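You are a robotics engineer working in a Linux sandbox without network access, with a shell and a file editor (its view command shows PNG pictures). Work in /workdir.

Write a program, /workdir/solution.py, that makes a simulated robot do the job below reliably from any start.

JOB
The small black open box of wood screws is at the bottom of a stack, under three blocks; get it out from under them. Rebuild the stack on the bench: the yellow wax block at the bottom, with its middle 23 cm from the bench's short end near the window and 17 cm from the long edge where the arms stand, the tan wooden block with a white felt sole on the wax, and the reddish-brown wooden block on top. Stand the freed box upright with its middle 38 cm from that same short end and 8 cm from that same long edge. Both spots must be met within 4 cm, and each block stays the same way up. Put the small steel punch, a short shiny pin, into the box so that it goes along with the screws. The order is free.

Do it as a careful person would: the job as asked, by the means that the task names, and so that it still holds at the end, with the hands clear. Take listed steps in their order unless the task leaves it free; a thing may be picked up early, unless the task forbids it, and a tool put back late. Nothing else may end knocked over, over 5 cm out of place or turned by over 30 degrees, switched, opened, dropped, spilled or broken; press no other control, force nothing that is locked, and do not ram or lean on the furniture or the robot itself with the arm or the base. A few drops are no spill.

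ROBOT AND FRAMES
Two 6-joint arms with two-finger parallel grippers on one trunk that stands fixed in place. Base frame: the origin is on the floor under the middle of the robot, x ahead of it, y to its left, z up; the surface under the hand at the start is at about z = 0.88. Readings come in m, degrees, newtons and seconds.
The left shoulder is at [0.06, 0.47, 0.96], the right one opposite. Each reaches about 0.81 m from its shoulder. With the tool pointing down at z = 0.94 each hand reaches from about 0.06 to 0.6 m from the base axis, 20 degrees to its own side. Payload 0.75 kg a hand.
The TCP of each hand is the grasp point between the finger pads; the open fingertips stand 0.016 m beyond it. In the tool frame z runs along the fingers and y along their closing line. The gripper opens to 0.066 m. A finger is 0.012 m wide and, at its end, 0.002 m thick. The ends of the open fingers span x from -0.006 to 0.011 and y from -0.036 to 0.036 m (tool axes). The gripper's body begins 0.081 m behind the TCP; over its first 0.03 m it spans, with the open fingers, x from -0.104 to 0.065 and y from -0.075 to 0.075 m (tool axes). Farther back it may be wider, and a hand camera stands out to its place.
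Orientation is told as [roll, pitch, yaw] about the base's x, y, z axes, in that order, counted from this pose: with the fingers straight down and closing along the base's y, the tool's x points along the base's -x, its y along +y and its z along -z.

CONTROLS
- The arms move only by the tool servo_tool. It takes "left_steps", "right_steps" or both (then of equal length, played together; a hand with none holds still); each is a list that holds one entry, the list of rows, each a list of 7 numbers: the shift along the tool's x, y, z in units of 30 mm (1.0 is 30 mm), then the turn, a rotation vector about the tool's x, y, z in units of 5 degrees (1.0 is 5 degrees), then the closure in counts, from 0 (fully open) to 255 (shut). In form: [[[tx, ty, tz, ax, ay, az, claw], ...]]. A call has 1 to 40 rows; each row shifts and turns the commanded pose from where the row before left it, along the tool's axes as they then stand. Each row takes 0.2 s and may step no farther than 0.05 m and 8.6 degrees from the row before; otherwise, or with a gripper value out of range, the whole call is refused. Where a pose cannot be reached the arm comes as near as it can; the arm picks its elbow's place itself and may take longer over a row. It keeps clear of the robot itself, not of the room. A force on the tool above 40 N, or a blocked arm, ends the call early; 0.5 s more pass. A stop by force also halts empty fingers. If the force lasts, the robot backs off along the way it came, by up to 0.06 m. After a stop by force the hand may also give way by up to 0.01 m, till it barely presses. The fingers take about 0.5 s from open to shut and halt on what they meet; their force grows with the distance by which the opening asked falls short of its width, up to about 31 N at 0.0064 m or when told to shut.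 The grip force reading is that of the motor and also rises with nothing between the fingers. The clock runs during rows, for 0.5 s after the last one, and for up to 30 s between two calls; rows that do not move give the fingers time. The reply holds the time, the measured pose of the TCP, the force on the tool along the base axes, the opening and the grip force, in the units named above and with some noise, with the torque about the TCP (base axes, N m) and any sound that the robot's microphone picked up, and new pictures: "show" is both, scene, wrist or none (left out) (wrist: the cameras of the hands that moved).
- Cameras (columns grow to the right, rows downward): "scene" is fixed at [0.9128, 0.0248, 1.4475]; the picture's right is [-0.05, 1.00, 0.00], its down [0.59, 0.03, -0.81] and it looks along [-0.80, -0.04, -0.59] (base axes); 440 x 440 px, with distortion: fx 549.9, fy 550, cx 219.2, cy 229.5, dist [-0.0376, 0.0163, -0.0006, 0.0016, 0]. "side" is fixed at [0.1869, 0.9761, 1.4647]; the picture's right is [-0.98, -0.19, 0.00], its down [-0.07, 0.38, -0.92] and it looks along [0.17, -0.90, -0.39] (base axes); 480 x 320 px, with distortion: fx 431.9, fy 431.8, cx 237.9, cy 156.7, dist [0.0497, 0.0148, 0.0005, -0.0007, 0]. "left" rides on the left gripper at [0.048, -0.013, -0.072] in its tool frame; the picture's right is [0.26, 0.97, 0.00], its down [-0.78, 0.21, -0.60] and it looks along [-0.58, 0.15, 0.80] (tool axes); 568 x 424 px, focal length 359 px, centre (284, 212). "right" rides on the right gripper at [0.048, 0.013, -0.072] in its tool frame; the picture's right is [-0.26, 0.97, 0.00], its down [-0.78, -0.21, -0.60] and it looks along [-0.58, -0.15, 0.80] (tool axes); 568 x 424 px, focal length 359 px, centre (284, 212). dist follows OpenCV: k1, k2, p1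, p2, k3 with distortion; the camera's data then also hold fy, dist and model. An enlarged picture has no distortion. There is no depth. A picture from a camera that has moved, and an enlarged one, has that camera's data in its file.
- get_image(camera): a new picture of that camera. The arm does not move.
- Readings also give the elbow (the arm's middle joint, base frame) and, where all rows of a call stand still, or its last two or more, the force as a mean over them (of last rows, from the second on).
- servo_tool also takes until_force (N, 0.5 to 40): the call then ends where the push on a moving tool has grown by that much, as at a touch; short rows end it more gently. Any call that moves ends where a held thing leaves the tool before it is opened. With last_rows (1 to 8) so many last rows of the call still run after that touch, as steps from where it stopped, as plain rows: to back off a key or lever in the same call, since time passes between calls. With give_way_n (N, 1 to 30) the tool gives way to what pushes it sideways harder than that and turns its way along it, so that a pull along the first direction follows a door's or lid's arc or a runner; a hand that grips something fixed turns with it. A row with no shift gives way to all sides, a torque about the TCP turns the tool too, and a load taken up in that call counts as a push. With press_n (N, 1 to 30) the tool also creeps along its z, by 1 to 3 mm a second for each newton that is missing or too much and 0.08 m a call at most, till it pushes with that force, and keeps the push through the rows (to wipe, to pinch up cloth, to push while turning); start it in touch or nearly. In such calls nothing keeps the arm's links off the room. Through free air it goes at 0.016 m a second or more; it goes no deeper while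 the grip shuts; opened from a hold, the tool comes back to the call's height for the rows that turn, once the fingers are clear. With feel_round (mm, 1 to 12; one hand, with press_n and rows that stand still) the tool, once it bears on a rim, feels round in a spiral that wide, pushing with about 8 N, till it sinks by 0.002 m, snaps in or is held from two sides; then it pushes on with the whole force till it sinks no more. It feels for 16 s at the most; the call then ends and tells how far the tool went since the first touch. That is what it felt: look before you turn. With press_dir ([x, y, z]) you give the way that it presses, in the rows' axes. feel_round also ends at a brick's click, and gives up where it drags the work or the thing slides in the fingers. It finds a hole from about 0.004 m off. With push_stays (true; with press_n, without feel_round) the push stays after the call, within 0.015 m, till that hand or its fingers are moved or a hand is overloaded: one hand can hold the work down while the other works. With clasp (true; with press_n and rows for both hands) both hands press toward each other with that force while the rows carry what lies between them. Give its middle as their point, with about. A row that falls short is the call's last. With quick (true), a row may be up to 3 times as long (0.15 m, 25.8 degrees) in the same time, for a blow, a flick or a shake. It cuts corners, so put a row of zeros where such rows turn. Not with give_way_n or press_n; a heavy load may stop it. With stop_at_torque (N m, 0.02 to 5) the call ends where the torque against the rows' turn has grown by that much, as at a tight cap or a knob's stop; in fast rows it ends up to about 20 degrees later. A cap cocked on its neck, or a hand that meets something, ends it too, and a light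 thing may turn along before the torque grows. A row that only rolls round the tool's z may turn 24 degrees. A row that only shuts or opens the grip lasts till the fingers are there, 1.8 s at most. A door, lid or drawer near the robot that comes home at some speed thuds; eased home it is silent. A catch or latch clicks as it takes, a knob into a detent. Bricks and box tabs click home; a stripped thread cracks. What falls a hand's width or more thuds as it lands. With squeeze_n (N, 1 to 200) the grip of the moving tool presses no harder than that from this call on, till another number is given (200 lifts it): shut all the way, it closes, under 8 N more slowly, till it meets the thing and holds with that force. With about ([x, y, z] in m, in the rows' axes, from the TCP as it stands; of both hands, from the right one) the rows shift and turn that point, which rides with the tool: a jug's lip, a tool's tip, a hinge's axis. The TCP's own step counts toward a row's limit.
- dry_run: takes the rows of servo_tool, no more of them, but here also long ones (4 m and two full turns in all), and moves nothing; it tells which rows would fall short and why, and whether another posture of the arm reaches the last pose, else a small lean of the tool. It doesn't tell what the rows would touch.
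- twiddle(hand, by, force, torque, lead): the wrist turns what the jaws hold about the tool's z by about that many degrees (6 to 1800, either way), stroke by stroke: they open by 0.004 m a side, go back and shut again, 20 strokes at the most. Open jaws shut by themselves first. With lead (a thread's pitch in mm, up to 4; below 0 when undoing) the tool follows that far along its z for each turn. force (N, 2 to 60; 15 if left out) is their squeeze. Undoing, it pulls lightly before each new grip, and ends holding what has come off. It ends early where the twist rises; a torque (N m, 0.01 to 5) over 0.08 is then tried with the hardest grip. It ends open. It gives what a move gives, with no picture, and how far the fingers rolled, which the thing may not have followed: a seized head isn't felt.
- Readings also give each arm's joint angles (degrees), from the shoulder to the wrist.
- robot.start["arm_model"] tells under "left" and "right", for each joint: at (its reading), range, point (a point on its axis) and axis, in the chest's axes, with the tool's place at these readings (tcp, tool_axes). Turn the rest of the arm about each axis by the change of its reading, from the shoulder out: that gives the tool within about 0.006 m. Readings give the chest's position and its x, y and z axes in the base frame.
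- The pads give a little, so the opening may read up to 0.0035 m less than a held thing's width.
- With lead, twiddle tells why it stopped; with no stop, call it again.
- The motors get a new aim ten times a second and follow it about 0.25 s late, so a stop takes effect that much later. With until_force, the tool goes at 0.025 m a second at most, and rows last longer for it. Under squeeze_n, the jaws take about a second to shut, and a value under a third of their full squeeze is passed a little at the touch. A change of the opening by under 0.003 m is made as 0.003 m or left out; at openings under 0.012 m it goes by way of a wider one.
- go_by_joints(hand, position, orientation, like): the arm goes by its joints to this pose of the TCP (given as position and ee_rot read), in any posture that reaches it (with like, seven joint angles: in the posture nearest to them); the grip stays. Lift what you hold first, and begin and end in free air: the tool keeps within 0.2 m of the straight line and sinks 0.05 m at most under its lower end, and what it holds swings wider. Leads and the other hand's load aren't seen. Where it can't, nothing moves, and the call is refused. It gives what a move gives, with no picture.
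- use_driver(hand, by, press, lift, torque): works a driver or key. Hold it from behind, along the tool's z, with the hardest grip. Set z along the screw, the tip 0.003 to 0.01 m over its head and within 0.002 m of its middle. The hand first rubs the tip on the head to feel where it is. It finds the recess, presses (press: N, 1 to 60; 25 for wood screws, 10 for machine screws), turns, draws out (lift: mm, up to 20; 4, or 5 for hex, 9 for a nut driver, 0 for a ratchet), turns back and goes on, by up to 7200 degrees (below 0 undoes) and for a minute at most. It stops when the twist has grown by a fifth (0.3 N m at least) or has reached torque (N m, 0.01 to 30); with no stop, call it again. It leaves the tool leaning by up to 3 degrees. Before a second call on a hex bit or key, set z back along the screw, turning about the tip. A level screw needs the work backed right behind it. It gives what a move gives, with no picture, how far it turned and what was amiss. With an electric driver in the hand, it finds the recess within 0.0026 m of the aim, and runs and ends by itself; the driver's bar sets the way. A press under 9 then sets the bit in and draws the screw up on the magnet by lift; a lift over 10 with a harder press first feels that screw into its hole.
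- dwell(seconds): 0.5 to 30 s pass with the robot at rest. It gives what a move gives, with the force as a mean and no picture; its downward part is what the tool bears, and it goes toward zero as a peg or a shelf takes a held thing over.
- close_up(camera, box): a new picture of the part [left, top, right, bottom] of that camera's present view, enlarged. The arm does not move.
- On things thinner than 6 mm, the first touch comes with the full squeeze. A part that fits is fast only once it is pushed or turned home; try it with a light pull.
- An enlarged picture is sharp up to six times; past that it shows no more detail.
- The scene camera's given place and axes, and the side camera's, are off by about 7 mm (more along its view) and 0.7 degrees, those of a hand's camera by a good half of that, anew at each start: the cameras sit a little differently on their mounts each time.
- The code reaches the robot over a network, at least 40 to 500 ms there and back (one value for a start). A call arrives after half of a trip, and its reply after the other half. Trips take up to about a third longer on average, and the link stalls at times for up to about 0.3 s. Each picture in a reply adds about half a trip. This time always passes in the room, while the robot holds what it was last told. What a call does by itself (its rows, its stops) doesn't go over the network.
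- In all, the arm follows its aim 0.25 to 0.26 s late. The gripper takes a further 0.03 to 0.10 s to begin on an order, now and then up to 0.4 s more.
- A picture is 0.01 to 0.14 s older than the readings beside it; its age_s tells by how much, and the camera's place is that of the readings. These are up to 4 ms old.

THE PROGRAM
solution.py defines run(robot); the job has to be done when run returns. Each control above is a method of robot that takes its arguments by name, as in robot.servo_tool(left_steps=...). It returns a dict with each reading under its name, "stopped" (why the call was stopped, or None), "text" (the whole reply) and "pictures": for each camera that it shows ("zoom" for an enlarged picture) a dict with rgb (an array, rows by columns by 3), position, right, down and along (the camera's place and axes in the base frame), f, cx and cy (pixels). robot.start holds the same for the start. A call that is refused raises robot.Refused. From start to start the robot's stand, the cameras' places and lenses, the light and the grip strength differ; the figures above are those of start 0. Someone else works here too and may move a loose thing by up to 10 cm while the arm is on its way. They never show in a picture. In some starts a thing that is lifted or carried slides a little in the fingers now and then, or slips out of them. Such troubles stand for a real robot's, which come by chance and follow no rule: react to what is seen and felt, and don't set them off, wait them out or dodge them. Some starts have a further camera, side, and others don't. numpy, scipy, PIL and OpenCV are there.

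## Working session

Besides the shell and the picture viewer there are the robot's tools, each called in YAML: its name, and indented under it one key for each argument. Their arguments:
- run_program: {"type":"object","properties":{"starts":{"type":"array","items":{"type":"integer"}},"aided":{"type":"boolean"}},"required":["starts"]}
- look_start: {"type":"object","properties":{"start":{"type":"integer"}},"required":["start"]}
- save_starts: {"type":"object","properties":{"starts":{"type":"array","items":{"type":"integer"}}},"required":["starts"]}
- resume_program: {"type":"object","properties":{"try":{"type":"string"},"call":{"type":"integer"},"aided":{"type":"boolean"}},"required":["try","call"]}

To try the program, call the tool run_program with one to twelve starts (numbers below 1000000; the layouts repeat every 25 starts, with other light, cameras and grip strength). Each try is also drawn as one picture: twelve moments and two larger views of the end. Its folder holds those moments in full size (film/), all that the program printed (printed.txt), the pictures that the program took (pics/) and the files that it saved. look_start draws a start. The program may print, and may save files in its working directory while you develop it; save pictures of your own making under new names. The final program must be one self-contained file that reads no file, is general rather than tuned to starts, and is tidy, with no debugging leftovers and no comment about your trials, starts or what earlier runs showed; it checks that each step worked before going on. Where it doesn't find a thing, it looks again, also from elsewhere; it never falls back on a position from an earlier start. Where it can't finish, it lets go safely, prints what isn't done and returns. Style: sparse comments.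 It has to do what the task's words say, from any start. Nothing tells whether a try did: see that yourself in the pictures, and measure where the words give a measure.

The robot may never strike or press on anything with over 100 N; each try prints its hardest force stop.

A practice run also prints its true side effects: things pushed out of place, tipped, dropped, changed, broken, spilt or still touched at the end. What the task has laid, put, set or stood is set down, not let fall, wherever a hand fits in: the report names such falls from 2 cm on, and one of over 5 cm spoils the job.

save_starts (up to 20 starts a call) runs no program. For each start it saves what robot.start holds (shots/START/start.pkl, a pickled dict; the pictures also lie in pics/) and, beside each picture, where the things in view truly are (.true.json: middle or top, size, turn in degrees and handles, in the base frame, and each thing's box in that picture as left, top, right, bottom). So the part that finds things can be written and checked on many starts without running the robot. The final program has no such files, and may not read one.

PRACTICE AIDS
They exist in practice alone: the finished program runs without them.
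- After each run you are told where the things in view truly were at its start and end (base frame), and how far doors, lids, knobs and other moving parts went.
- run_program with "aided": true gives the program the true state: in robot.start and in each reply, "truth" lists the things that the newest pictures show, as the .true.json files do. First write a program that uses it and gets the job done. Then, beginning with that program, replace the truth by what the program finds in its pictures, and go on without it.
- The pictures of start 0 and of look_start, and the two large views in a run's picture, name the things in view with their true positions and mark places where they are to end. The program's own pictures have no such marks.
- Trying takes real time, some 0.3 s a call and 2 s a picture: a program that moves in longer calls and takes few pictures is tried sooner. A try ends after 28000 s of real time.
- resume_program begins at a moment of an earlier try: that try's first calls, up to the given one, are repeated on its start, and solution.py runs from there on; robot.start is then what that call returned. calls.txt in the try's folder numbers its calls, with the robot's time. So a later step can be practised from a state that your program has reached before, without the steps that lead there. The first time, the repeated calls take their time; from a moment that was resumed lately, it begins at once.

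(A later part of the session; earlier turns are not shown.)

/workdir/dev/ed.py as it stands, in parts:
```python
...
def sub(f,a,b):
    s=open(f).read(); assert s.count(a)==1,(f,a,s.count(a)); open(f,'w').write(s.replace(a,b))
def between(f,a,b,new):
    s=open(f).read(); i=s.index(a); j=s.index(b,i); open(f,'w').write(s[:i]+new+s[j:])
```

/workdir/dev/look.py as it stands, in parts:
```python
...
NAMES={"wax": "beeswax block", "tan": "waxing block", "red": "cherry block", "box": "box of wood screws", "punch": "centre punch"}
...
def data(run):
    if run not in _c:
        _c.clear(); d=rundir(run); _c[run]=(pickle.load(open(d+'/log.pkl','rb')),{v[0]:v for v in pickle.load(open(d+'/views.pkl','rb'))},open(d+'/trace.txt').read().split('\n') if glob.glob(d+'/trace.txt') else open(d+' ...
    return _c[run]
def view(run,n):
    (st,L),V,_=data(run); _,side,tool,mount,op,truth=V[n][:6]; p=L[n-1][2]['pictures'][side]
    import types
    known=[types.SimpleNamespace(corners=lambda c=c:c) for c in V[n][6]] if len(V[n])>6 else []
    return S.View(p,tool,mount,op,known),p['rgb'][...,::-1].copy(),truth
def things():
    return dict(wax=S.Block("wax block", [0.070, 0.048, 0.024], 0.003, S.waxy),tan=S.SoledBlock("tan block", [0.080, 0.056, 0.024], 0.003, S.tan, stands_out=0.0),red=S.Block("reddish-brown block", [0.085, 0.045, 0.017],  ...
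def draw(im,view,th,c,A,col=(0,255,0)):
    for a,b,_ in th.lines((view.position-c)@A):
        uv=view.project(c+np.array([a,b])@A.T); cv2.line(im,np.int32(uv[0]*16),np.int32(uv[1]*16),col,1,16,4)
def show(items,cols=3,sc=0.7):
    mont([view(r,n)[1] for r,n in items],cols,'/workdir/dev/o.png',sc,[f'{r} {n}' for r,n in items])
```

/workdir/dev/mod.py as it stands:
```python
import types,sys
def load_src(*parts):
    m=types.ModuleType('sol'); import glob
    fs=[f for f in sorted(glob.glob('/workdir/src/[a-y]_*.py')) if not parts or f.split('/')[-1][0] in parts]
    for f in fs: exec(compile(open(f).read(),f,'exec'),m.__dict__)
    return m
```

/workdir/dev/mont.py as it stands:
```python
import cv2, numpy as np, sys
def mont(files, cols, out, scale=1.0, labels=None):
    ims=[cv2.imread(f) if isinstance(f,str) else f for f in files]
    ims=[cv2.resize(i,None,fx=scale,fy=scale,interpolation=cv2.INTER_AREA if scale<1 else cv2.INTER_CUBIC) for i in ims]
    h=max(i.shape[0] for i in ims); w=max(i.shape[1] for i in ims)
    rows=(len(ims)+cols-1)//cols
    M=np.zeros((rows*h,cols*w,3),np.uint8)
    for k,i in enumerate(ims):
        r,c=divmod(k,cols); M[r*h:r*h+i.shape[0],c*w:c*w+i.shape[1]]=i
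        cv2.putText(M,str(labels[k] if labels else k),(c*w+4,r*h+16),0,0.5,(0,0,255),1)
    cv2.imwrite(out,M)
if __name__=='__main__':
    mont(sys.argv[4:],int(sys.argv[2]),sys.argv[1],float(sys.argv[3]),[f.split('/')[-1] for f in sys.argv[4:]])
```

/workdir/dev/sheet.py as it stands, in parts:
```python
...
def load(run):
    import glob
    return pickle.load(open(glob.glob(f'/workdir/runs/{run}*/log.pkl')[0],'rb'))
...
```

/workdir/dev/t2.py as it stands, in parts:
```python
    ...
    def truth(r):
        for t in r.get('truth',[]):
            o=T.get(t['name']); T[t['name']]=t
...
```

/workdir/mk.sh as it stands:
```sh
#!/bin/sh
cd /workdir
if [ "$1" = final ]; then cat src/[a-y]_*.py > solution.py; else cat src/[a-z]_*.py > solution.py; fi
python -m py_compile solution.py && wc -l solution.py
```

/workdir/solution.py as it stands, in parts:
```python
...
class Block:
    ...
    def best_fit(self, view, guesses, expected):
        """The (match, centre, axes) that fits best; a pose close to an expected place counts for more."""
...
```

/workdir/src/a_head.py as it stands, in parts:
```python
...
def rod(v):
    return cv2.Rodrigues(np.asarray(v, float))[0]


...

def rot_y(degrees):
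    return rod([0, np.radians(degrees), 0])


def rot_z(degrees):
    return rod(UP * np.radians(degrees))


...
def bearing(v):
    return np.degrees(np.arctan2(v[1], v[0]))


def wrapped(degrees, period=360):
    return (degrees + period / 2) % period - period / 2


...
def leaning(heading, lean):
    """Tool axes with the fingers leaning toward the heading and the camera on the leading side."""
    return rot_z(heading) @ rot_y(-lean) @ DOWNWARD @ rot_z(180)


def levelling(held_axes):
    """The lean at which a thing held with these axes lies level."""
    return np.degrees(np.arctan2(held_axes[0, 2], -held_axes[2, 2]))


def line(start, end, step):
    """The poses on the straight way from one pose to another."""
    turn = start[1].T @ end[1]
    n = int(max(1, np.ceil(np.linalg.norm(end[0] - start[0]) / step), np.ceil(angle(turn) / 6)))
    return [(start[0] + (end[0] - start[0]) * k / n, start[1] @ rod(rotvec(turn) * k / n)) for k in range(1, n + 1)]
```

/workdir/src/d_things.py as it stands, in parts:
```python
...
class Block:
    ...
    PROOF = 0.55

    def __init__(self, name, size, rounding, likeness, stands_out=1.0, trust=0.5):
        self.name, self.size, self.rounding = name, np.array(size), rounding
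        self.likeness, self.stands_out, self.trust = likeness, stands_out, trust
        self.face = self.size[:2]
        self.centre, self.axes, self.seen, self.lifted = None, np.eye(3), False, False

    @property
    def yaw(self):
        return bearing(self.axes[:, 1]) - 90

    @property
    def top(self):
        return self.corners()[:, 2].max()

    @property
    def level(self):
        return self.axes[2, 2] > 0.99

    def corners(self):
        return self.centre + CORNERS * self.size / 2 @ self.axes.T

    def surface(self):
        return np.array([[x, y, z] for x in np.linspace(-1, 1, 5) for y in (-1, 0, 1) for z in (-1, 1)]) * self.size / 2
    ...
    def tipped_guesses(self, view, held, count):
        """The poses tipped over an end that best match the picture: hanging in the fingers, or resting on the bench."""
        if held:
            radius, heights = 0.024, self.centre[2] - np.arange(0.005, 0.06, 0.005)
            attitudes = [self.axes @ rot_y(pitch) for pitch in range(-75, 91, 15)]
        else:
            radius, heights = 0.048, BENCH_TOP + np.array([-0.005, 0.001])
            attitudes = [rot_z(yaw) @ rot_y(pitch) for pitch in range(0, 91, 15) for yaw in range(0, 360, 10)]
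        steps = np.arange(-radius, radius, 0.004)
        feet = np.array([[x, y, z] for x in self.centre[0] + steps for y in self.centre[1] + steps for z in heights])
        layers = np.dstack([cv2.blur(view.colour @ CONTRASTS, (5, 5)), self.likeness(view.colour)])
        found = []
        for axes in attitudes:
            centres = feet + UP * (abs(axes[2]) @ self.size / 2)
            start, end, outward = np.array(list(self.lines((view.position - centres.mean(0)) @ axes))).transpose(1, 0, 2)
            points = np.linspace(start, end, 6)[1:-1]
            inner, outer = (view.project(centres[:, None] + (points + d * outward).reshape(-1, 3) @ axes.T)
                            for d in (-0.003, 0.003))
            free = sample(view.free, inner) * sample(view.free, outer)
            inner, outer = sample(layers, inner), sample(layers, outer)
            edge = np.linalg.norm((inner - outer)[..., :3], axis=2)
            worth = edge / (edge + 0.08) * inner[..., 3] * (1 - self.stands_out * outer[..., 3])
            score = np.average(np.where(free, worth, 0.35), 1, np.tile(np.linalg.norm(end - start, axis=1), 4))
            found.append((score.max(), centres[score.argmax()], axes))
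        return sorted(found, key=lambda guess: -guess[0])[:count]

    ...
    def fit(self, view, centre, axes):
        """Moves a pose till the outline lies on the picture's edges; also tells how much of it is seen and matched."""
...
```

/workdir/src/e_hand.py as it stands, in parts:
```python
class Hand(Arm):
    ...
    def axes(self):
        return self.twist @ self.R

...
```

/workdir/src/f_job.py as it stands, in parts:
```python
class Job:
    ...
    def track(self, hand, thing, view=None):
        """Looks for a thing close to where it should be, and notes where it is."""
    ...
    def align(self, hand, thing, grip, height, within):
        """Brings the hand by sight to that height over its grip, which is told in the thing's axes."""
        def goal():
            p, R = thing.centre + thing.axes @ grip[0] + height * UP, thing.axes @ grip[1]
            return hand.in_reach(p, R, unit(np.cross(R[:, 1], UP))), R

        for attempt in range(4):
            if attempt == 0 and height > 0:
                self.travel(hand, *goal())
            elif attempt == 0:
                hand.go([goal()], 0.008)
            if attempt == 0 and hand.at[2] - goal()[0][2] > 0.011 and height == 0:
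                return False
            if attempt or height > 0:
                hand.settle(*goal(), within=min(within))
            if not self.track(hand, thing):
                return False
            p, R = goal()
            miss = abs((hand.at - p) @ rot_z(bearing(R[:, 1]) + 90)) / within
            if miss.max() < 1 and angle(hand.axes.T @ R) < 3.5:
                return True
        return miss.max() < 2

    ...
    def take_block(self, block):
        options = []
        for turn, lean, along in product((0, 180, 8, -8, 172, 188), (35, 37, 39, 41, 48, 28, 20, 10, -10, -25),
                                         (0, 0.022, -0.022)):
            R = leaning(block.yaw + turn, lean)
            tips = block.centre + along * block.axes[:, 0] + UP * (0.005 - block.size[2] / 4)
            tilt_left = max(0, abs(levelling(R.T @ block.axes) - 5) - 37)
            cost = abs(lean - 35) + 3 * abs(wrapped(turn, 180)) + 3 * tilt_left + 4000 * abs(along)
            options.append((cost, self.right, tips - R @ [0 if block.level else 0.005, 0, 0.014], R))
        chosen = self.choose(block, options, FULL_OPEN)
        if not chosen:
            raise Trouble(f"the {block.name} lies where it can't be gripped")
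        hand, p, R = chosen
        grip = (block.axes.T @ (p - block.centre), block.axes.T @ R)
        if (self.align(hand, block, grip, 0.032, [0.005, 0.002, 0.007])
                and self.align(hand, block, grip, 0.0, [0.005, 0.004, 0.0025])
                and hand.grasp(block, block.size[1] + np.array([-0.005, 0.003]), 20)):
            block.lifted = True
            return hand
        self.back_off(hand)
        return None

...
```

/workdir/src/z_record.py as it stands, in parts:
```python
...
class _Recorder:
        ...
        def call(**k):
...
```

```bash
cd /workdir; cat src/z_record.py; cat dev/look.py; cat dev/ed.py; cat dev/t_tumb.py; ls dev
```

```text
_say = print
_TRACE = []


def _note(*a):
    _TRACE.append(" ".join(str(x) for x in a))


class _Recorder:
    def __init__(self, robot):
        self._r, self.log, self.t = robot, [], 0
        self.start, self.Refused = robot.start, robot.Refused
        self.truth = {t["name"]: t for t in robot.start.get("truth", [])}

    def __getattr__(self, name):
        f = getattr(self._r, name)

        def call(**k):
            try:
                r = f(**k)
            except self.Refused as e:
                self.log.append((name, k, {"refused": str(e)}))
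                _note("   [refused]", name, e)
                raise
            self.log.append((name, k, r))
            self.t = r.get("time", self.t)
            self.truth.update({t["name"]: t for t in r.get("truth", [])})
            extra = [l for l in r.get("text", "").split("\n") if not l.startswith(("left_", "right_", "time", "chest")) and "allow a turn" not in l and not l.startswith("stops so far")]
            if name in ("servo_tool", "go_by_joints", "dwell") and (extra or r.get("stopped")):
                _note("   !![%d t=%s]" % (len(self.log), r.get("time")), r.get("stopped"), [e[:200] for e in extra])
            return r
        return call


_NAMES = {"wax block": "beeswax block", "tan block": "waxing block", "reddish-brown block": "cherry block", "box": "box of wood screws", "punch": "centre punch"}
_mm = lambda v: "(" + " ".join("%.0f" % (1000 * x) for x in v) + ")"


def _wrap(cls, name, after=None, before=False):
    f = getattr(cls, name)

    def g(self, *a, **k):
        things = [x.name for x in a if isinstance(x, Block)][:1]
        if before:
            _note("%d t=%.0f > %s %s" % (len(REC.log), REC.t, name, *(things or [""])))
        r = f(self, *a, **k)
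        if after:
            _note("%d   %s %s %s" % (len(REC.log), name, *(things or [""]), after(self, r, *a, **k)))
        return r
    setattr(cls, name, g)


def _track(job, r, hand, thing, view=None):
    t = REC.truth.get(_NAMES[thing.name])
    s = "%s %s %s yaw %.0f q %s tw %s" % (hand.side[0], "ok" if r else "FAIL", _mm(thing.centre), thing.yaw, _Q.get("q"), np.round(np.degrees(rotvec(hand.twist)), 1))
    if hand.load is thing or not thing.level:
        s += " tilt %.0f" % np.degrees(np.arccos(np.clip(thing.axes[2, 2], -1, 1)))
    if t:
        s += " err %s %.0f tilt %s" % (_mm(thing.centre - t["centre"]), wrapped(thing.yaw - t["yaw"], 90), t["tilt"])
    return s


_Q = {}
_fit, _best, _spot, _border, _look = Block.fit, Block.best_fit, Pin.spot, find_border, Hand.look
VIEWS, FITS = [], []


def _fit2(self, *a):
    r = _fit(self, *a)
    _Q["f"].append((round(float(r[3]), 2), round(float(r[2]), 2)))
    return r


def _best2(self, view, guesses, *a):
    _Q["f"] = []
    _Q["prior"] = (self.name, self.centre, self.axes, self.seen, a)
    r = _best(self, view, guesses, *a)
    FITS.append((len(REC.log), *_Q["prior"], r[1:] if r[0] >= self.PROOF else None))
    _Q["q"] = "%.2f %s" % (guesses[0][0], max(_Q["f"], default=None))
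    return r


def _spot2(self, *a):
    r = _spot(self, *a)
    _Q["q"] = "%.2f" % r[0]
    return r


def find_border(*a):
    r = _border(*a)
    _note(len(REC.log), "  border %.2f" % r[0], _mm(r[1]), r[2])
    return r


def _look2(self, things):
    v = _look(self, things)
    VIEWS.append((len(REC.log), self.side, (self.at, self.axes), self.mount, self.opening, dict(REC.truth), [t.corners() for t in things]))
    return v


Block.fit, Block.best_fit, Pin.spot, Hand.look = _fit2, _best2, _spot2, _look2
_wrap(Job, "track", _track)
_wrap(Job, "scan", lambda j, r, h, t, *a: "%s %s" % (r, _Q.get("q")))
_wrap(Job, "align", lambda j, r, h, t, g, height, w: "%s h=%.3f at %s lean %.0f" % (r, height, _mm(h.at), np.degrees(np.arccos(-h.axes[2, 2]))))
_wrap(Hand, "grasp", lambda h, r, *a: "%s %.1f at %s" % (r, h.opening * 1000, _mm(h.at)))
_wrap(Hand, "touch_down", lambda h, r, p, *a: "%s %s open %.1f" % (r, _mm(h.at - p), h.opening * 1000))
_wrap(Hand, "swing", lambda h, r, *a: "%s %s" % (r, _mm(h.at)))
_glimpse = Box.glimpse


def _glimpse2(self, view):
    before = self.centre
    r = _glimpse(self, view)
    _note(len(REC.log), "  glimpse", r if r else "FAIL", _mm(self.centre - before))
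    FITS.append((len(REC.log), "glimpse", before, self.axes, True, (), r))
    return r


Box.glimpse = _glimpse2
_wrap(Job, "match_hands", lambda j, r: _mm(j.left.shift))
for _n in ("restack", "search", "stand_box", "stow_punch", "clear_hands", "find_corner"):
    _wrap(Job, _n, before=True)
_run = run
_DROP = None


def _inject(rec, job_hands):
    """dev only: opens the fingers part way along a carry, to try the recoveries"""
    import random
    rnd = random.Random(int(rec.start["pictures"]["right"]["rgb"].sum()) + _DROP[2])
    name, part = rnd.choice(_DROP[0]), rnd.uniform(*_DROP[1])
    _say("inject", name, round(part, 2))
    play, done = Arm.play, []

    def play2(self, rows, **options):
        if not done and getattr(self, "load", None) and self.load.name.startswith(name):
            a = np.array(rows)
            way = np.cumsum(np.linalg.norm((a[:, :3] @ self.R.T)[:, :2], axis=1)) * 0.03
            if way[-1] > 0.07:
                done.append(1)
                k = int(np.searchsorted(way, part * way[-1]))
                claw = int(255 * (1 - (self.opening + 0.012) / FULL_OPEN)) if self.opening < 0.05 else 0
                if len(_DROP) > 3:
                    play(self, [list(r) for r in rows[:k]] + [[0] * 6 + [255]])
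                    play(self, [[0] * 6 + [255]] * 3, squeeze_n=_DROP[3])
                    play(self, [[0, 0, 0.3, 0, 0, 0, 255], [0, 0, -0.3, 0, 0, 0, 255]] * 2 + [[0] * 6 + [255]])
                    play(self, [[0] * 6 + [255]] * 3, squeeze_n=20)
                    _note(len(rec.log), "  dropped (loosened) at", _mm(self.at), "open %.1f" % (1000 * self.opening))
                    return play(self, rows[k:], **options)
                rows = [list(r) for r in rows[:k + 2]]
                for r in rows[k:]:
                    r[6] = claw
                play(self, rows + [[0] * 6 + [claw]])
                play(self, [[0] * 6 + [255]] * 3)
                self.aim = (self.p, self.R)
                _note(len(rec.log), "  dropped at", _mm(self.at), "open %.1f" % (1000 * self.opening))
                return False
        return play(self, rows, **options)
    Arm.play = play2


def run(robot):
    import pickle
    global REC
    REC = _Recorder(robot)
    if _DROP:
        _inject(REC, None)
    try:
        _run(REC)
    finally:
        fails = [l.split()[0] for l in _TRACE if "FAIL" in l]
        _say("calls %d t=%.0f fails at %s; %s" % (len(REC.log), REC.t, ",".join(fails), "; ".join(l[:70].strip() for l in _TRACE if "!!" in l or "> search" in l and "punch" not in l or "dropped" in l or "refused" in l)))
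        if REC.truth:
            REC.get_image(camera="scene")
            T = REC.truth
            c = np.array(T["assembly end"]["top"])[:2] - [0.35, 0.64]
            w, t, r, b, p = (np.array(T[n]["centre"]) for n in _NAMES.values())
            _say("wax", _mm(w[:2] - c - STACK_SPOT), "tan", _mm(t - w), "red", _mm(r - t), "box", _mm(b[:2] - c - BOX_SPOT), "punch", _mm(p - b))
            _note("true corner", _mm(c))
        open("trace.txt", "w").write("\n".join(_TRACE) + "\n")
        pickle.dump((robot.start, REC.log), open("log.pkl", "wb"))
        pickle.dump(VIEWS, open("views.pkl", "wb"))
        pickle.dump(FITS, open("fits.pkl", "wb"))
"""helpers on recorded runs of the full program"""
import pickle,glob,cv2,numpy as np
from mod import load_src
from mont import mont
S=load_src()
np.set_printoptions(precision=3,suppress=True,linewidth=190)
NAMES={"wax": "beeswax block", "tan": "waxing block", "red": "cherry block", "box": "box of wood screws", "punch": "centre punch"}
def rundir(run): return sorted(glob.glob(f'/workdir/runs/{run}')+glob.glob(f'/workdir/runs/{run}_*'))[0]
_c={}
def data(run):
    if run not in _c:
        _c.clear(); d=rundir(run); _c[run]=(pickle.load(open(d+'/log.pkl','rb')),{v[0]:v for v in pickle.load(open(d+'/views.pkl','rb'))},open(d+'/trace.txt').read().split('\n') if glob.glob(d+'/trace.txt') else open(d+'/printed.txt').read().split('\n'))
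    return _c[run]
def view(run,n):
    (st,L),V,_=data(run); _,side,tool,mount,op,truth=V[n][:6]; p=L[n-1][2]['pictures'][side]
    import types
    known=[types.SimpleNamespace(corners=lambda c=c:c) for c in V[n][6]] if len(V[n])>6 else []
    return S.View(p,tool,mount,op,known),p['rgb'][...,::-1].copy(),truth
def things():
    return dict(wax=S.Block("wax block", [0.070, 0.048, 0.024], 0.003, S.waxy),tan=S.SoledBlock("tan block", [0.080, 0.056, 0.024], 0.003, S.tan, stands_out=0.0),red=S.Block("reddish-brown block", [0.085, 0.045, 0.017], 0.0005, S.reddish, trust=0.25),box=S.Box("box", [0.112, 0.072, 0.052], rim=[0.097, 0.058]),punch=S.Pin("punch", [0.053, 0.013, 0.010]))
def draw(im,view,th,c,A,col=(0,255,0)):
    for a,b,_ in th.lines((view.position-c)@A):
        uv=view.project(c+np.array([a,b])@A.T); cv2.line(im,np.int32(uv[0]*16),np.int32(uv[1]*16),col,1,16,4)
def show(items,cols=3,sc=0.7):
    mont([view(r,n)[1] for r,n in items],cols,'/workdir/dev/o.png',sc,[f'{r} {n}' for r,n in items])
A,B,C,D,H,J,Z=('/workdir/src/'+f for f in('a_head.py','b_arm.py','c_sight.py','d_things.py','e_hand.py','f_job.py','z_record.py'))
def sub(f,a,b):
    s=open(f).read(); assert s.count(a)==1,(f,a,s.count(a)); open(f,'w').write(s.replace(a,b))
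def between(f,a,b,new):
    s=open(f).read(); i=s.index(a); j=s.index(b,i); open(f,'w').write(s[:i]+new+s[j:])
from look import *
import sys,time
from multiprocessing import Pool
def grid(c,r,step,zs): 
    o=np.arange(-r,r+1e-4,step); return np.array([[c[0]+x,c[1]+y,z] for x in o for y in o if np.hypot(x,y)<=r for z in zs])
ATT=[S.rot_z(y)@S.rod([0,np.radians(p),0]) for p in (15,30,45,60,75,90) for y in range(0,360 if p<90 else 180,10)]
def one(a):
    cv2.setNumThreads(1)
    run,n,k=a; v,im,t=view(run,n); th=things()[k]; T=t[NAMES[k]]; c=np.array(T['centre'])
    t0=time.time()
    g=th.tilted_guesses(v,grid(c+[0.011,-0.014,0],0.04,0.004,[0.875,0.881]),ATT,6); t1=time.time()
    fits=[th.fit(v,*x[1:]) for x in g]; i=int(np.argmax([f[3]*(f[2]>0.6) for f in fits])); b=fits[i]
    draw(im,v,th,*g[i][1:],(0,0,255)); draw(im,v,th,*b[:2])
    print(run,n,k,'t %.1f %.1f'%(t1-t0,time.time()-t1),'g',np.round([x[0] for x in g],2),'m',np.round([f[3] for f in fits],2),'seen %.2f'%b[2],'err',((b[0]-c)*1000).round(),'tilt %.0f/%s roll %.0f'%(np.degrees(np.arccos(abs(b[1][2,2]))),T['tilt'],np.degrees(np.arcsin(b[1][2,1]))),flush=True)
    return im
if __name__=='__main__':
    items=[]
    for run,lo,k in (('021_start38',37,'wax'),('019_start0',54,'tan'),('019_start2',62,'red'),('019_start3',80,'red')):
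        items+=[(run,n,k) for n in data(run)[1] if n>=lo][:4]
    ims=Pool(2).map(one,items)
    mont(ims,4,'/workdir/dev/o.png',0.62,[f'{r} {n}' for r,n,k in items])
b0.pkl
base0.py
calls.py
camerr.py
common.py
corners.pkl
corners.py
e1.py
e2.py
e3.py
e4.py
e5.py
e6.py
ed.py
fing.pkl
fingcal.py
jrows.py
kin.py
l0.pkl
l1.pkl
lag.py
look.py
m_left.png
m_right.png
m_scene0.png
m_scene1.png
m_side.png
mod.py
mont.py
o.png
o2.png
ov.py
play.py
plot.py
refit.py
replay.py
sheet.py
showtags.py
slips.py
summ.py
t1.py
t2.py
t_blocks.py
t_blocks0.py
t_box.py
t_box2.py
t_boxshape.py
t_corner.py
t_edge.py
t_edge2.py
t_felt.py
t_hover.py
t_like.py
t_mount.py
t_punch.py
t_tumb.py
tags.py
x1.py
x2.py
x3.py
```

```bash
cd /workdir/dev; cat > x4.py <<'E'
from look import *
items=[]
for run,lo in (('025_start49',28),('023_start4',27),('024_start1',30)):
    (st,L),V,tr=data(run)
    ns=[n for n in V if n>=lo]
    print(run,ns[:14])
    print('\n'.join(l[:150] for l in tr if 'dropped' in l))
    T=V[ns[-1]][5]
    for k in ('wax','tan','red','box'): print(k,{a:b for a,b in T[NAMES[k]].items() if a not in('name','box','size')})
E
python x4.py; sed -n 25,60p ../runs/025_start49/trace.txt | cut -c1-170
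```

```text
025_start49 [29, 31, 33, 38, 42, 46, 51, 55, 59, 61, 64, 68, 70, 72]

wax {'centre': [0.482, -0.083, 0.904], 'yaw': 179.0, 'tilt': 90, 'foot_top_z': [0.88, 0.928]}
tan {'centre': [0.43, -0.021, 0.961], 'yaw': -90.0, 'tilt': 0, 'foot_top_z': [0.949, 0.973]}
red {'centre': [0.43, -0.02, 0.94], 'yaw': -90.0, 'tilt': 0, 'foot_top_z': [0.932, 0.949]}
box {'centre': [0.43, -0.02, 0.906], 'yaw': 0.0, 'tilt': 0, 'foot_top_z': [0.88, 0.932]}
023_start4 [29, 32, 34, 37, 42, 45, 47, 49, 54, 57, 59, 64, 67, 69]
25   dropped at (407 -68 1001) open 0.8
wax {'centre': [0.343, -0.037, 0.904], 'yaw': -10.0, 'tilt': 90, 'foot_top_z': [0.88, 0.928]}
tan {'centre': [0.43, 0.03, 0.961], 'yaw': -90.0, 'tilt': 0, 'foot_top_z': [0.949, 0.973]}
red {'centre': [0.43, 0.03, 0.94], 'yaw': -90.0, 'tilt': 0, 'foot_top_z': [0.932, 0.949]}
box {'centre': [0.43, 0.03, 0.906], 'yaw': 0.0, 'tilt': 0, 'foot_top_z': [0.88, 0.932]}
024_start1 [32, 34, 36, 38, 45]
41   dropped at (411 -66 991) open 0.0
wax {'centre': [0.396, -0.115, 0.892], 'yaw': -93.0, 'tilt': 0, 'foot_top_z': [0.88, 0.904]}
tan {'centre': [0.434, -0.083, 0.908], 'yaw': 88.0, 'tilt': 135, 'foot_top_z': [0.88, 0.937]}
red {'centre': [0.43, 0.03, 0.94], 'yaw': -90.0, 'tilt': 0, 'foot_top_z': [0.932, 0.949]}
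box {'centre': [0.43, 0.03, 0.906], 'yaw': 0.0, 'tilt': 0, 'foot_top_z': [0.88, 0.932]}
46   track wax block r ok (494 -87 911) yaw 87 q 0.17 (0.69, 1.0) tw [-2.5 -3.8  0. ] tilt 93 err (12 -3 7) -3 tilt 90
51   track wax block r ok (497 -86 919) yaw 86 q 0.21 (0.62, 1.0) tw [-2.5 -3.8  0. ] tilt 105 err (15 -2 15) -4 tilt 90
55   track wax block r FAIL (497 -86 919) yaw 86 q 0.24 (0.39, 1.0) tw [-2.5 -3.8  0. ] tilt 105 err (15 -2 15) -4 tilt 90
55   align wax block False h=0.032 at (498 -102 953) lean 60
59   track wax block r ok (494 -86 915) yaw 87 q 0.17 (0.7, 1.0) tw [-2.5 -3.8  0. ] tilt 94 err (12 -2 11) -3 tilt 90
61   track wax block r ok (497 -87 920) yaw 86 q 0.21 (0.6, 1.0) tw [-2.5 -3.8  0. ] tilt 105 err (15 -3 16) -4 tilt 90
64   track wax block r ok (498 -95 927) yaw 87 q 0.24 (0.58, 1.0) tw [-2.5 -3.8  0. ] tilt 103 err (16 -11 23) -3 tilt 90
68   track wax block r ok (497 -97 932) yaw 88 q 0.23 (0.61, 1.0) tw [-2.5 -3.8  0. ] tilt 106 err (15 -13 28) -2 tilt 90
68   align wax block True h=0.032 at (499 -110 963) lean 58
70   track wax block r ok (495 -70 894) yaw -184 q 0.24 (0.57, 1.0) tw [-2.5 -3.8  0. ] tilt 178 err (13 13 -10) -3 tilt 90
   !![71 t=149.1] stopped in row 5 (right hand): the force on the tool passed its limit at 40 N (the readings are from after the stop); the commanded pose is now the meas
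72   track wax block r FAIL (495 -70 894) yaw -184 q 0.46 (0.49, 1.0) tw [-2.5 -3.8  0. ] tilt 178 err (13 13 -10) -3 tilt 90
72   align wax block False h=0.000 at (508 -107 974) lean 72
76   track wax block r ok (494 -86 908) yaw -95 q 0.31 (0.7, 1.0) tw [-2.5 -3.8  0. ] tilt 90 err (12 -3 4) -4 tilt 90
81   track wax block r ok (498 -86 920) yaw -95 q 0.22 (0.63, 1.0) tw [-2.5 -3.8  0. ] tilt 105 err (16 -3 16) -4 tilt 90
85   track wax block r ok (499 -92 919) yaw -93 q 0.23 (0.5, 1.0) tw [-2.5 -3.8  0. ] tilt 103 err (17 -9 15) -2 tilt 90
89   track wax block r ok (501 -92 919) yaw -95 q 0.24 (0.55, 1.0) tw [-2.5 -3.8  0. ] tilt 104 err (19 -9 15) -4 tilt 90
93   track wax block r ok (501 -92 919) yaw -95 q 0.25 (0.56, 1.0) tw [-2.5 -3.8  0. ] tilt 104 err (19 -9 15) -4 tilt 90
93   align wax block True h=0.032 at (501 -106 950) lean 62
94   align wax block False h=0.000 at (505 -104 949) lean 63
98   track wax block r ok (496 -81 920) yaw -95 q 0.18 (0.7, 1.0) tw [-2.5 -3.8  0. ] tilt 105 err (14 2 16) -4 tilt 90
102   track wax block r ok (495 -85 923) yaw -95 q 0.21 (0.63, 1.0) tw [-2.5 -3.8  0. ] tilt 105 err (13 -2 19) -4 tilt 90
105   track wax block r ok (496 -87 927) yaw -95 q 0.20 (0.64, 1.0) tw [-2.5 -3.8  0. ] tilt 105 err (14 -4 23) -4 tilt 90
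105   align wax block True h=0.032 at (493 -104 980) lean 48
107   track wax block r ok (496 -91 927) yaw -95 q 0.21 (0.65, 1.0) tw [-2.5 -3.8  0. ] tilt 105 err (14 -8 23) -4 tilt 90
107   align wax block True h=0.000 at (493 -107 954) lean 48
108   grasp wax block False 0.0 at (493 -108 950)
112   track wax block r ok (494 -84 911) yaw -94 q 0.18 (0.69, 1.0) tw [-2.5 -3.8  0. ] tilt 93 err (12 -1 7) -3 tilt 90
114   track wax block r ok (496 -86 923) yaw -95 q 0.22 (0.62, 1.0) tw [-2.5 -3.8  0. ] tilt 105 err (14 -3 19) -4 tilt 90
116   track wax block r ok (498 -90 918) yaw -94 q 0.23 (0.59, 1.0) tw [-2.5 -3.8  0. ] tilt 101 err (16 -7 14) -3 tilt 90
120   track wax block r ok (499 -90 920) yaw -95 q 0.23 (0.6, 1.0) tw [-2.5 -3.8  0. ] tilt 101 err (17 -7 16) -4 tilt 90
120   align wax block True h=0.032 at (497 -108 975) lean 56
122   track wax block r ok (499 -91 918) yaw -94 q 0.24 (0.54, 1.0) tw [-2.5 -3.8  0. ] tilt 104 err (17 -8 14) -3 tilt 90
126   track wax block r ok (500 -91 918) yaw -94 q 0.25 (0.55, 1.0) tw [-2.5 -3.8  0. ] tilt 104 err (18 -8 14) -3 tilt 90
130   track wax block r ok (500 -91 917) yaw -94 q 0.26 (0.55, 1.0) tw [-2.5 -3.8  0. ] tilt 105 err (18 -8 13) -3 tilt 90
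134   track wax block r ok (501 -91 916) yaw -95 q 0.26 (0.55, 1.0) tw [-2.5 -3.8  0. ] tilt 104 err (19 -8 12) -4 tilt 90
```

View /workdir/start0/pics/000_scene.png

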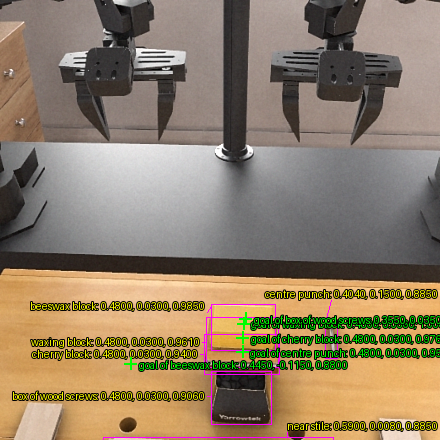

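```bash
cd /workdir/dev; python - <<'E'
from look import *
show([('025_start49',n) for n in (29,31,33)]+[('023_start4',n) for n in (29,32,34)]+[('024_start1',n) for n in (45,)],3,0.62)
(st,L),V,tr=data('025_start49')
for t in st['truth']: print({a:b for a,b in t.items() if a not in('box',)})
E
```

```text
{'name': 'beeswax block', 'centre': [0.43, -0.02, 0.985], 'size': [0.07, 0.048, 0.024], 'yaw': -90.0, 'tilt': 0, 'foot_top_z': [0.973, 0.997]}
{'name': 'assembly end', 'top': [0.575, 0.245, 0.88], 'size': [1.27, 0.692], 'yaw': -90.0}
{'name': 'waxing block', 'centre': [0.43, -0.02, 0.961], 'size': [0.08, 0.056, 0.024], 'yaw': -90.0, 'tilt': 0, 'foot_top_z': [0.949, 0.973]}
{'name': 'cherry block', 'centre': [0.43, -0.02, 0.94], 'size': [0.085, 0.045, 0.017], 'yaw': -90.0, 'tilt': 0, 'foot_top_z': [0.932, 0.949]}
{'name': 'box of wood screws', 'centre': [0.43, -0.02, 0.906], 'size': [0.112, 0.072, 0.052], 'yaw': 0.0, 'tilt': 0, 'foot_top_z': [0.88, 0.932]}
{'name': 'centre punch', 'centre': [0.354, 0.1, 0.885], 'size': [0.014, 0.013, 0.053], 'yaw': -90.0, 'tilt': 86, 'foot_top_z': [0.876, 0.894]}
{'name': 'near stile', 'centre': [0.54, -0.042, 0.885], 'size': [0.046, 0.011, 0.248], 'yaw': 180.0, 'tilt': 90, 'foot_top_z': [0.88, 0.891]}
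```

View /workdir/dev/o.png

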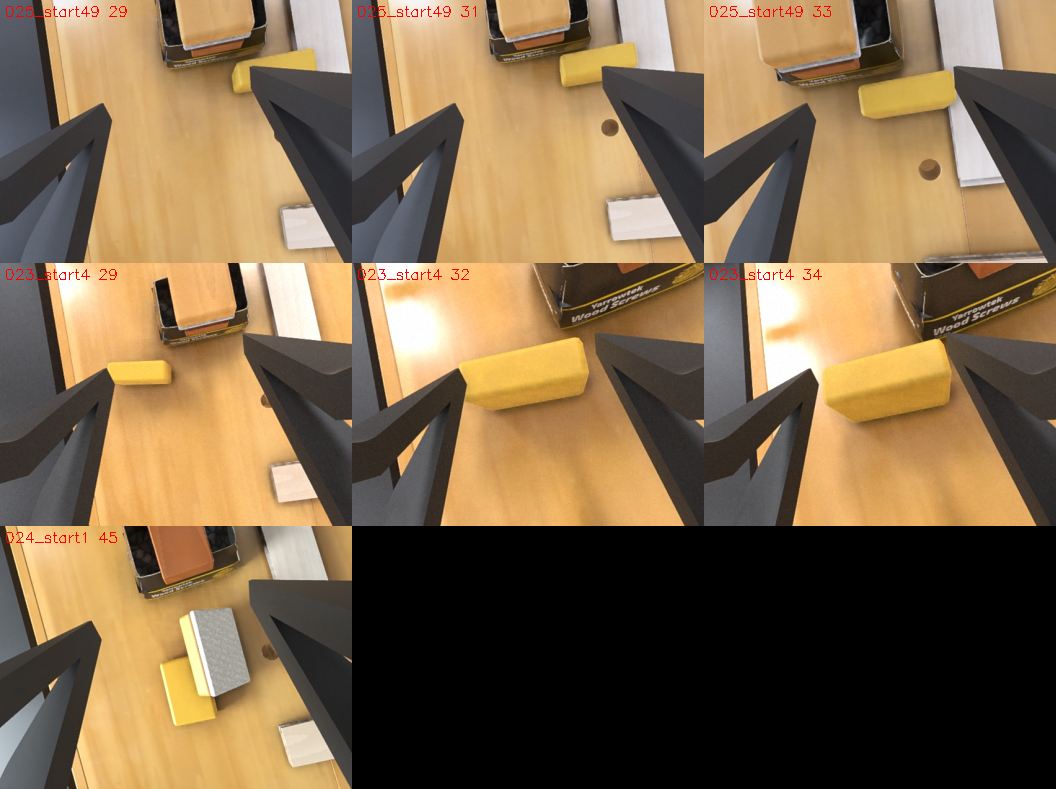

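```bash
cd /workdir; cp -r src /tmp/src_before_side; cd dev; python - <<'E'
from ed import *
sub(A,'''def rot_y(degrees):''','''def rot_x(degrees):
    return rod([np.radians(degrees), 0, 0])


def rot_y(degrees):''')
between(A,'def levelling','def line(','''def levelling(held_axes):
    """The lean at which a block held with these axes lies level or, held by its faces, stands on end."""
    by_faces = abs(held_axes[1, 2]) > 0.7
    upward = held_axes[:, 0 if by_faces else 2]
    return wrapped(np.degrees(np.arctan2(upward[0], -upward[2])), 180 if by_faces else 360)


''')
sub(D,'''    @property
    def yaw(self):
        return bearing(self.axes[:, 1]) - 90
''','''    @property
    def across(self):
        """The axis to grip along: its width, or its thickness while it stands on a long side."""
        return 2 if abs(self.axes[2, 1]) > 0.75 else 1

    @property
    def yaw(self):
        return bearing(self.axes[:, self.across]) - 90
''')
sub(D,'''        """The poses tipped over an end that best match the picture: hanging in the fingers, or resting on the bench."""''','''        """The tipped poses that best match the picture: hanging in the fingers, or resting on the bench."""''')
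sub(D,'''            attitudes = [rot_z(yaw) @ rot_y(pitch) for pitch in range(0, 91, 15) for yaw in range(0, 360, 10)]
''','''            tips = [np.eye(3)] + [about(tilt) for about in (rot_x, rot_y) for tilt in range(15, 91, 15)]
            attitudes = [rot_z(yaw) @ tip for tip in tips for yaw in range(0, 360, 10)]
''')
sub(J,'''        for attempt in range(4):
            if attempt == 0 and height > 0:''','''        upward = thing.axes[2]
        for attempt in range(4):
            if attempt == 0 and height > 0:''')
sub(J,'''            if not self.track(hand, thing):
                return False
            p, R = goal()''','''            if not self.track(hand, thing) or thing.axes[2] @ upward < np.cos(np.radians(15)):
                return False
            p, R = goal()''')
sub(J,'''        options = []
        for turn, lean, along in product((0, 180, 8''','''        options, roll = [], np.degrees(np.arcsin(block.axes[2, block.across]))
        for turn, lean, along in product((0, 180, 8''')
sub(J,'''            R = leaning(block.yaw + turn, lean)
            tips''','''            R = rot_z(block.yaw) @ rot_x(roll) @ leaning(turn, lean)
            tips''')
sub(J,"block.size[1] + np.array([-0.005, 0.003])","block.size[block.across] + np.array([-0.005, 0.003])")
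E
cat > t_tumb.py <<'E'
from look import *
import sys,time
from multiprocessing import Pool
def one(a):
    cv2.setNumThreads(1)
    run,n,k=a; v,im,t=view(run,n); th=things()[k]; T=t[NAMES[k]]; c=np.array(T['centre'])
    th.centre=c+[0.011,-0.014,0]
    t0=time.time()
    g=th.tipped_guesses(v,False,8); t1=time.time()
    fits=[th.fit(v,*x[1:]) for x in g]; i=int(np.argmax([f[3]*(f[2]>0.6) for f in fits])); b=fits[i]
    draw(im,v,th,*g[i][1:],(0,0,255)); draw(im,v,th,*b[:2])
    print(run,n,k,'t %.1f'%(t1-t0),'g',np.round([x[0] for x in g[:3]],2),'m',np.round([f[3] for f in fits],2),'seen %.2f'%b[2],'err',((b[0]-c)*1000).round(),'tilt %.0f/%s roll %.0f'%(np.degrees(np.arccos(abs(b[1][2,2]))),T['tilt'],np.degrees(np.arcsin(b[1][2,1]))),flush=True)
    return im
if __name__=='__main__':
    items=[]
    for run,lo,k,m in (('025_start49',31,'wax',4),('023_start4',29,'wax',3),('024_start1',45,'tan',1),('021_start38',37,'wax',2),('019_start0',54,'tan',2),('019_start2',62,'red',2),('019_start3',80,'red',2)):
        items+=[(run,n,k) for n in data(run)[1] if n>=lo][:m]
    ims=Pool(2).map(one,items)
    mont(ims,4,'/workdir/dev/o.png',0.5,[f'{r} {n}' for r,n,k in items])
E
OMP_NUM_THREADS=1 python t_tumb.py
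```

```text
025_start49 31 wax t 2.4 g [0.72 0.72 0.68] m [0.85 0.85 0.85 0.85 0.66 0.46 0.59 0.25] seen 0.80 err [ 4. -3.  6.] tilt 89/90 roll 89
025_start49 38 wax t 2.8 g [0.71 0.71 0.65] m [0.69 0.69 0.73 0.73 0.37 0.13 0.13 0.21] seen 0.81 err [ 6. -3.  7.] tilt 90/90 roll 90
025_start49 33 wax t 2.4 g [0.74 0.74 0.69] m [0.74 0.74 0.68 0.65 0.65 0.61 0.63 0.67] seen 0.89 err [ 4. -1.  1.] tilt 89/90 roll 89
025_start49 42 wax t 2.8 g [0.63 0.63 0.61] m [0.81 0.81 0.75 0.75 0.3  0.56 0.23 0.55] seen 0.87 err [ 9. -4. 10.] tilt 89/90 roll 89
023_start4 29 wax t 2.0 g [0.75 0.75 0.73] m [0.82 0.82 0.71 0.64 0.64 0.63 0.61 0.48] seen 0.88 err [ 0. -1. -4.] tilt 89/90 roll 89
023_start4 34 wax t 2.8 g [0.75 0.75 0.72] m [0.8  0.8  0.54 0.68 0.68 0.36 0.17 0.56] seen 0.99 err [13. -1.  7.] tilt 88/90 roll 88
023_start4 32 wax t 2.3 g [0.82 0.82 0.75] m [0.83 0.83 0.83 0.83 0.69 0.6  0.16 0.28] seen 0.90 err [ 8. -2.  1.] tilt 90/90 roll 89
024_start1 45 tan t 2.0 g [0.9  0.89 0.88] m [0.85 0.75 0.63 0.73 0.85 0.37 0.33 0.62] seen 1.00 err [-1.  2.  6.] tilt 45/135 roll 45
021_start38 37 wax t 2.5 g [0.83 0.83 0.79] m [0.8  0.8  0.8  0.8  0.26 0.8  0.8  0.22] seen 1.00 err [-3.  1. -5.] tilt 90/90 roll -1
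019_start0 54 tan t 1.9 g [0.85 0.85 0.84] m [0.79 0.79 0.79 0.79 0.27 0.27 0.64 0.64] seen 1.00 err [ 0.  2. -7.] tilt 89/90 roll 1
021_start38 39 wax t 2.1 g [0.72 0.72 0.6 ] m [0.78 0.78 0.76 0.76 0.29 0.29 0.55 0.55] seen 1.00 err [-3.  0. -4.] tilt 90/90 roll -0
019_start0 56 tan t 2.3 g [0.76 0.72 0.71] m [0.3  0.36 0.25 0.25 0.73 0.83 0.83 0.27] seen 0.60 err [-0. -2. -3.] tilt 75/90 roll 1
019_start2 62 red t 1.8 g [0.79 0.73 0.68] m [0.7  0.56 0.51 0.52 0.21 0.34 0.4  0.37] seen 1.00 err [-2.  1. -2.] tilt 46/44 roll 0
019_start3 80 red t 2.3 g [0.65 0.65 0.65] m [0.76 0.63 0.59 0.42 0.48 0.46 0.39 0.32] seen 0.66 err [-1.  6. -4.] tilt 45/136 roll -0
019_start2 64 red t 2.1 g [0.78 0.76 0.69] m [0.72 0.57 0.52 0.43 0.3  0.36 0.45 0.29] seen 1.00 err [-2.  0. -2.] tilt 45/44 roll 0
019_start3 82 red t 2.2 g [0.64 0.64 0.63] m [0.25 0.25 0.57 0.51 0.55 0.55 0.43 0.59] seen 0.65 err [  0. -17.   3.] tilt 90/136 roll 2
```

View /workdir/dev/o.png

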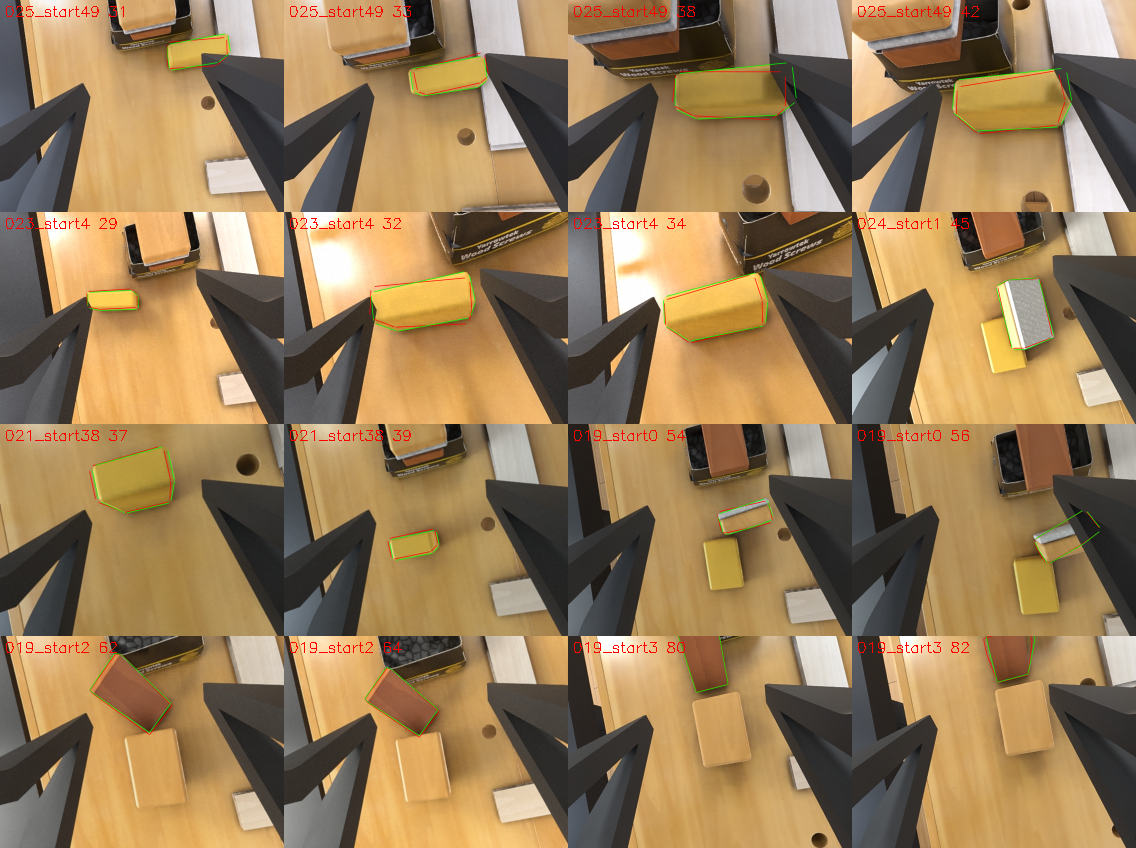

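```bash
cd /workdir/dev; python - <<'E'
from ed import *
sub(D,'''            tips = [np.eye(3)] + [about(tilt) for about in (rot_x, rot_y) for tilt in range(15, 91, 15)]
            attitudes = [rot_z(yaw) @ tip for tip in tips for yaw in range(0, 360, 10)]
''','''            attitudes = [rot_z(yaw) @ about(tilt) for yaw in range(0, 180, 10) for about in (rot_x, rot_y) for tilt in tilts]
''')
sub(D,'''        if held:
            radius, heights = 0.024''','''        tilts = range(-75, 91, 15)
        if held:
            radius, heights = 0.024''')
sub(D,"[self.axes @ rot_y(pitch) for pitch in range(-75, 91, 15)]","[self.axes @ rot_y(tilt) for tilt in tilts]")
sub(Z,'''        def call(**k):
            try:''','''        def call(**k):
            if len(self.log) < len(self.old):
                name0, k0, r = self.old[len(self.log)]
                assert name0 == name, (len(self.log), name0, name)
                self.log.append((name, k0, r))
                self.t = r.get("time", self.t)
                self.truth.update({t["name"]: t for t in r.get("truth", [])})
                return r
            try:''')
sub(Z,'''        self.truth = {t["name"]: t for t in robot.start.get("truth", [])}
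''','''        self.old = []
        if _REPLAY:
            import pickle
            self.start, old = pickle.load(open("/workdir/runs/%s/log.pkl" % _REPLAY[0], "rb"))
            self.old = old[:_REPLAY[1]]
        self.truth = {t["name"]: t for t in self.start.get("truth", [])}
''')
sub(Z,"_DROP = None\n","_DROP = None\n_REPLAY = None\n")
E
cat refit.py | head -40; sed -n 14,25p ../runs/025_start49/trace.txt | cut -c1-150; sed -n 20,32p ../runs/025_start49/calls.txt | cut -c1-120
```

```text
from look import *
import sys
from multiprocessing import Pool
def one(run):
    cv2.setNumThreads(1)
    (st,L),V,_=data(run); out=[]
    F={f[0]:f for f in pickle.load(open(rundir(run)+'/fits.pkl','rb')) if f[1]!='glimpse'}
    for n,(_,name,c,A,seen,exp,res) in F.items():
        T=things(); th=[t for t in T.values() if t.name==name][0]
        _,side,tool,mount,op,truth=V[n][:6]
        for k,t in T.items():
            if NAMES[k] in truth: t.centre,t.axes=np.array(truth[NAMES[k]]['centre']),S.rot_z(truth[NAMES[k]]['yaw'])
        th.centre,th.axes,th.seen=c,A,seen
        v=S.View(L[n-1][2]['pictures'][side],tool,mount,op,[t for k,t in T.items() if t.centre is not None and k!='punch'])
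        turns=np.arange(-12,13,4) if seen else np.arange(-90,90,5)
        g=th.guesses(v,c,0.03,th.top+np.arange(-0.015,0.016,0.005),th.yaw+turns,4)
        fits=[th.fit(v,*x[1:]) for x in g if x[0]>0.35]+([th.fit(v,c,A)] if seen else [])
        b=max(fits,key=lambda f:f[3]) if fits else (c,A,0,0)
        out.append((run,n,name[:3],side[0],op<0.06,g[0][0],b[3],b[2],np.linalg.norm(b[0]-res[0])*1000 if res else -1))
    return out
if __name__=='__main__':
    runs=sorted({d.split('/')[-1] for a in sys.argv[1:] for d in glob.glob(f'/workdir/runs/{a}*') if glob.glob(d+'/fits.pkl')})
    R=sum(Pool(2).map(one,runs),[])
    for key in sorted({r[2:5] for r in R}):
        a=np.array([r[5:] for r in R if r[2:5]==key])
        print(key,len(a),'guess',np.percentile(a[:,0],[0,5,50]).round(2),'match',np.percentile(a[:,1],[0,5,50]).round(2),'moved',np.percentile(a[:,3],[50,95,100]).round(1))
    for r in R:
        if r[6]<0.55 or r[8]>3 or r[8]<0: print(*[round(float(x),2) if isinstance(x,(float,np.floating)) else x for x in r])
23   align wax block True h=0.000 at (432 -30 999) lean 34
24   grasp wax block True 47.2 at (434 -30 1002)
   !![25 t=53.3] stopped in row 10 (right hand): the held thing left the tool; the commanded pose is now the measured one ['stopped in row 10 (right h
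29   track wax block r FAIL (403 -108 989) yaw -270 q 0.04 (0.07, 0.86) tw [-2.5 -3.8  0. ] err (-79 -24 85) 0 tilt 90
29 t=59 > search wax block
31   track wax block r ok (475 -89 909) yaw 86 q 0.36 (0.63, 0.86) tw [-2.5 -3.8  0. ] tilt 91 err (-7 -5 5) -4 tilt 90
31   scan wax block True 0.36 (0.63, 0.86)
33   track wax block r ok (476 -85 908) yaw 86 q 0.17 (0.64, 1.0) tw [-2.5 -3.8  0. ] tilt 93 err (-6 -1 4) -4 tilt 90
38   track wax block r ok (485 -86 919) yaw 86 q 0.24 (0.56, 0.96) tw [-2.5 -3.8  0. ] tilt 106 err (3 -2 15) -4 tilt 90
42   track wax block r FAIL (485 -86 919) yaw 86 q 0.24 (0.55, 0.91) tw [-2.5 -3.8  0. ] tilt 106 err (3 -2 15) -4 tilt 90
42   align wax block False h=0.032 at (486 -101 952) lean 60
46   track wax block r ok (494 -87 911) yaw 87 q 0.17 (0.69, 1.0) tw [-2.5 -3.8  0. ] tilt 93 err (12 -3 7) -3 tilt 90
20 43.7 s get_image
21 45.5 s servo_tool
22 46.9 s servo_tool
23 47.2 s get_image
24 49.8 s servo_tool
25 53.3 s servo_tool
26 55.2 s servo_tool
27 58.0 s servo_tool
28 59.3 s servo_tool
29 59.7 s get_image
30 63.6 s servo_tool
31 64.0 s get_image
32 71.0 s servo_tool
```

```bash
cd /workdir/dev; python - <<'E'
from ed import *
between(D,'    def best_fit','    def fit(','''    def best_fit(self, view, guesses, expected):
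        """The (match, centre, axes) that fits best; poses in full view or close to an expected place count for more."""
        starts = [guess[1:] for guess in guesses if guess[0] > 0.35]
        fits = [(0.0, 0.0, None, None)]
        for start in starts + [(self.centre, self.axes)] * expected:
            centre, axes, seen, match = self.fit(view, *start)
            match += 0.2 * expected * np.exp(-(np.linalg.norm(centre - self.centre) / 0.007) ** 2)
            fits.append((match * np.sqrt(seen) * (seen > 0.6), match, centre, axes))
        return max(fits, key=lambda fit: fit[0])[1:]

''')
E
cd ..; ./mk.sh; sed -i 's/^_REPLAY = None/_REPLAY = ("025_start49", 25)/' solution.py
```

```text
1435 solution.py
```

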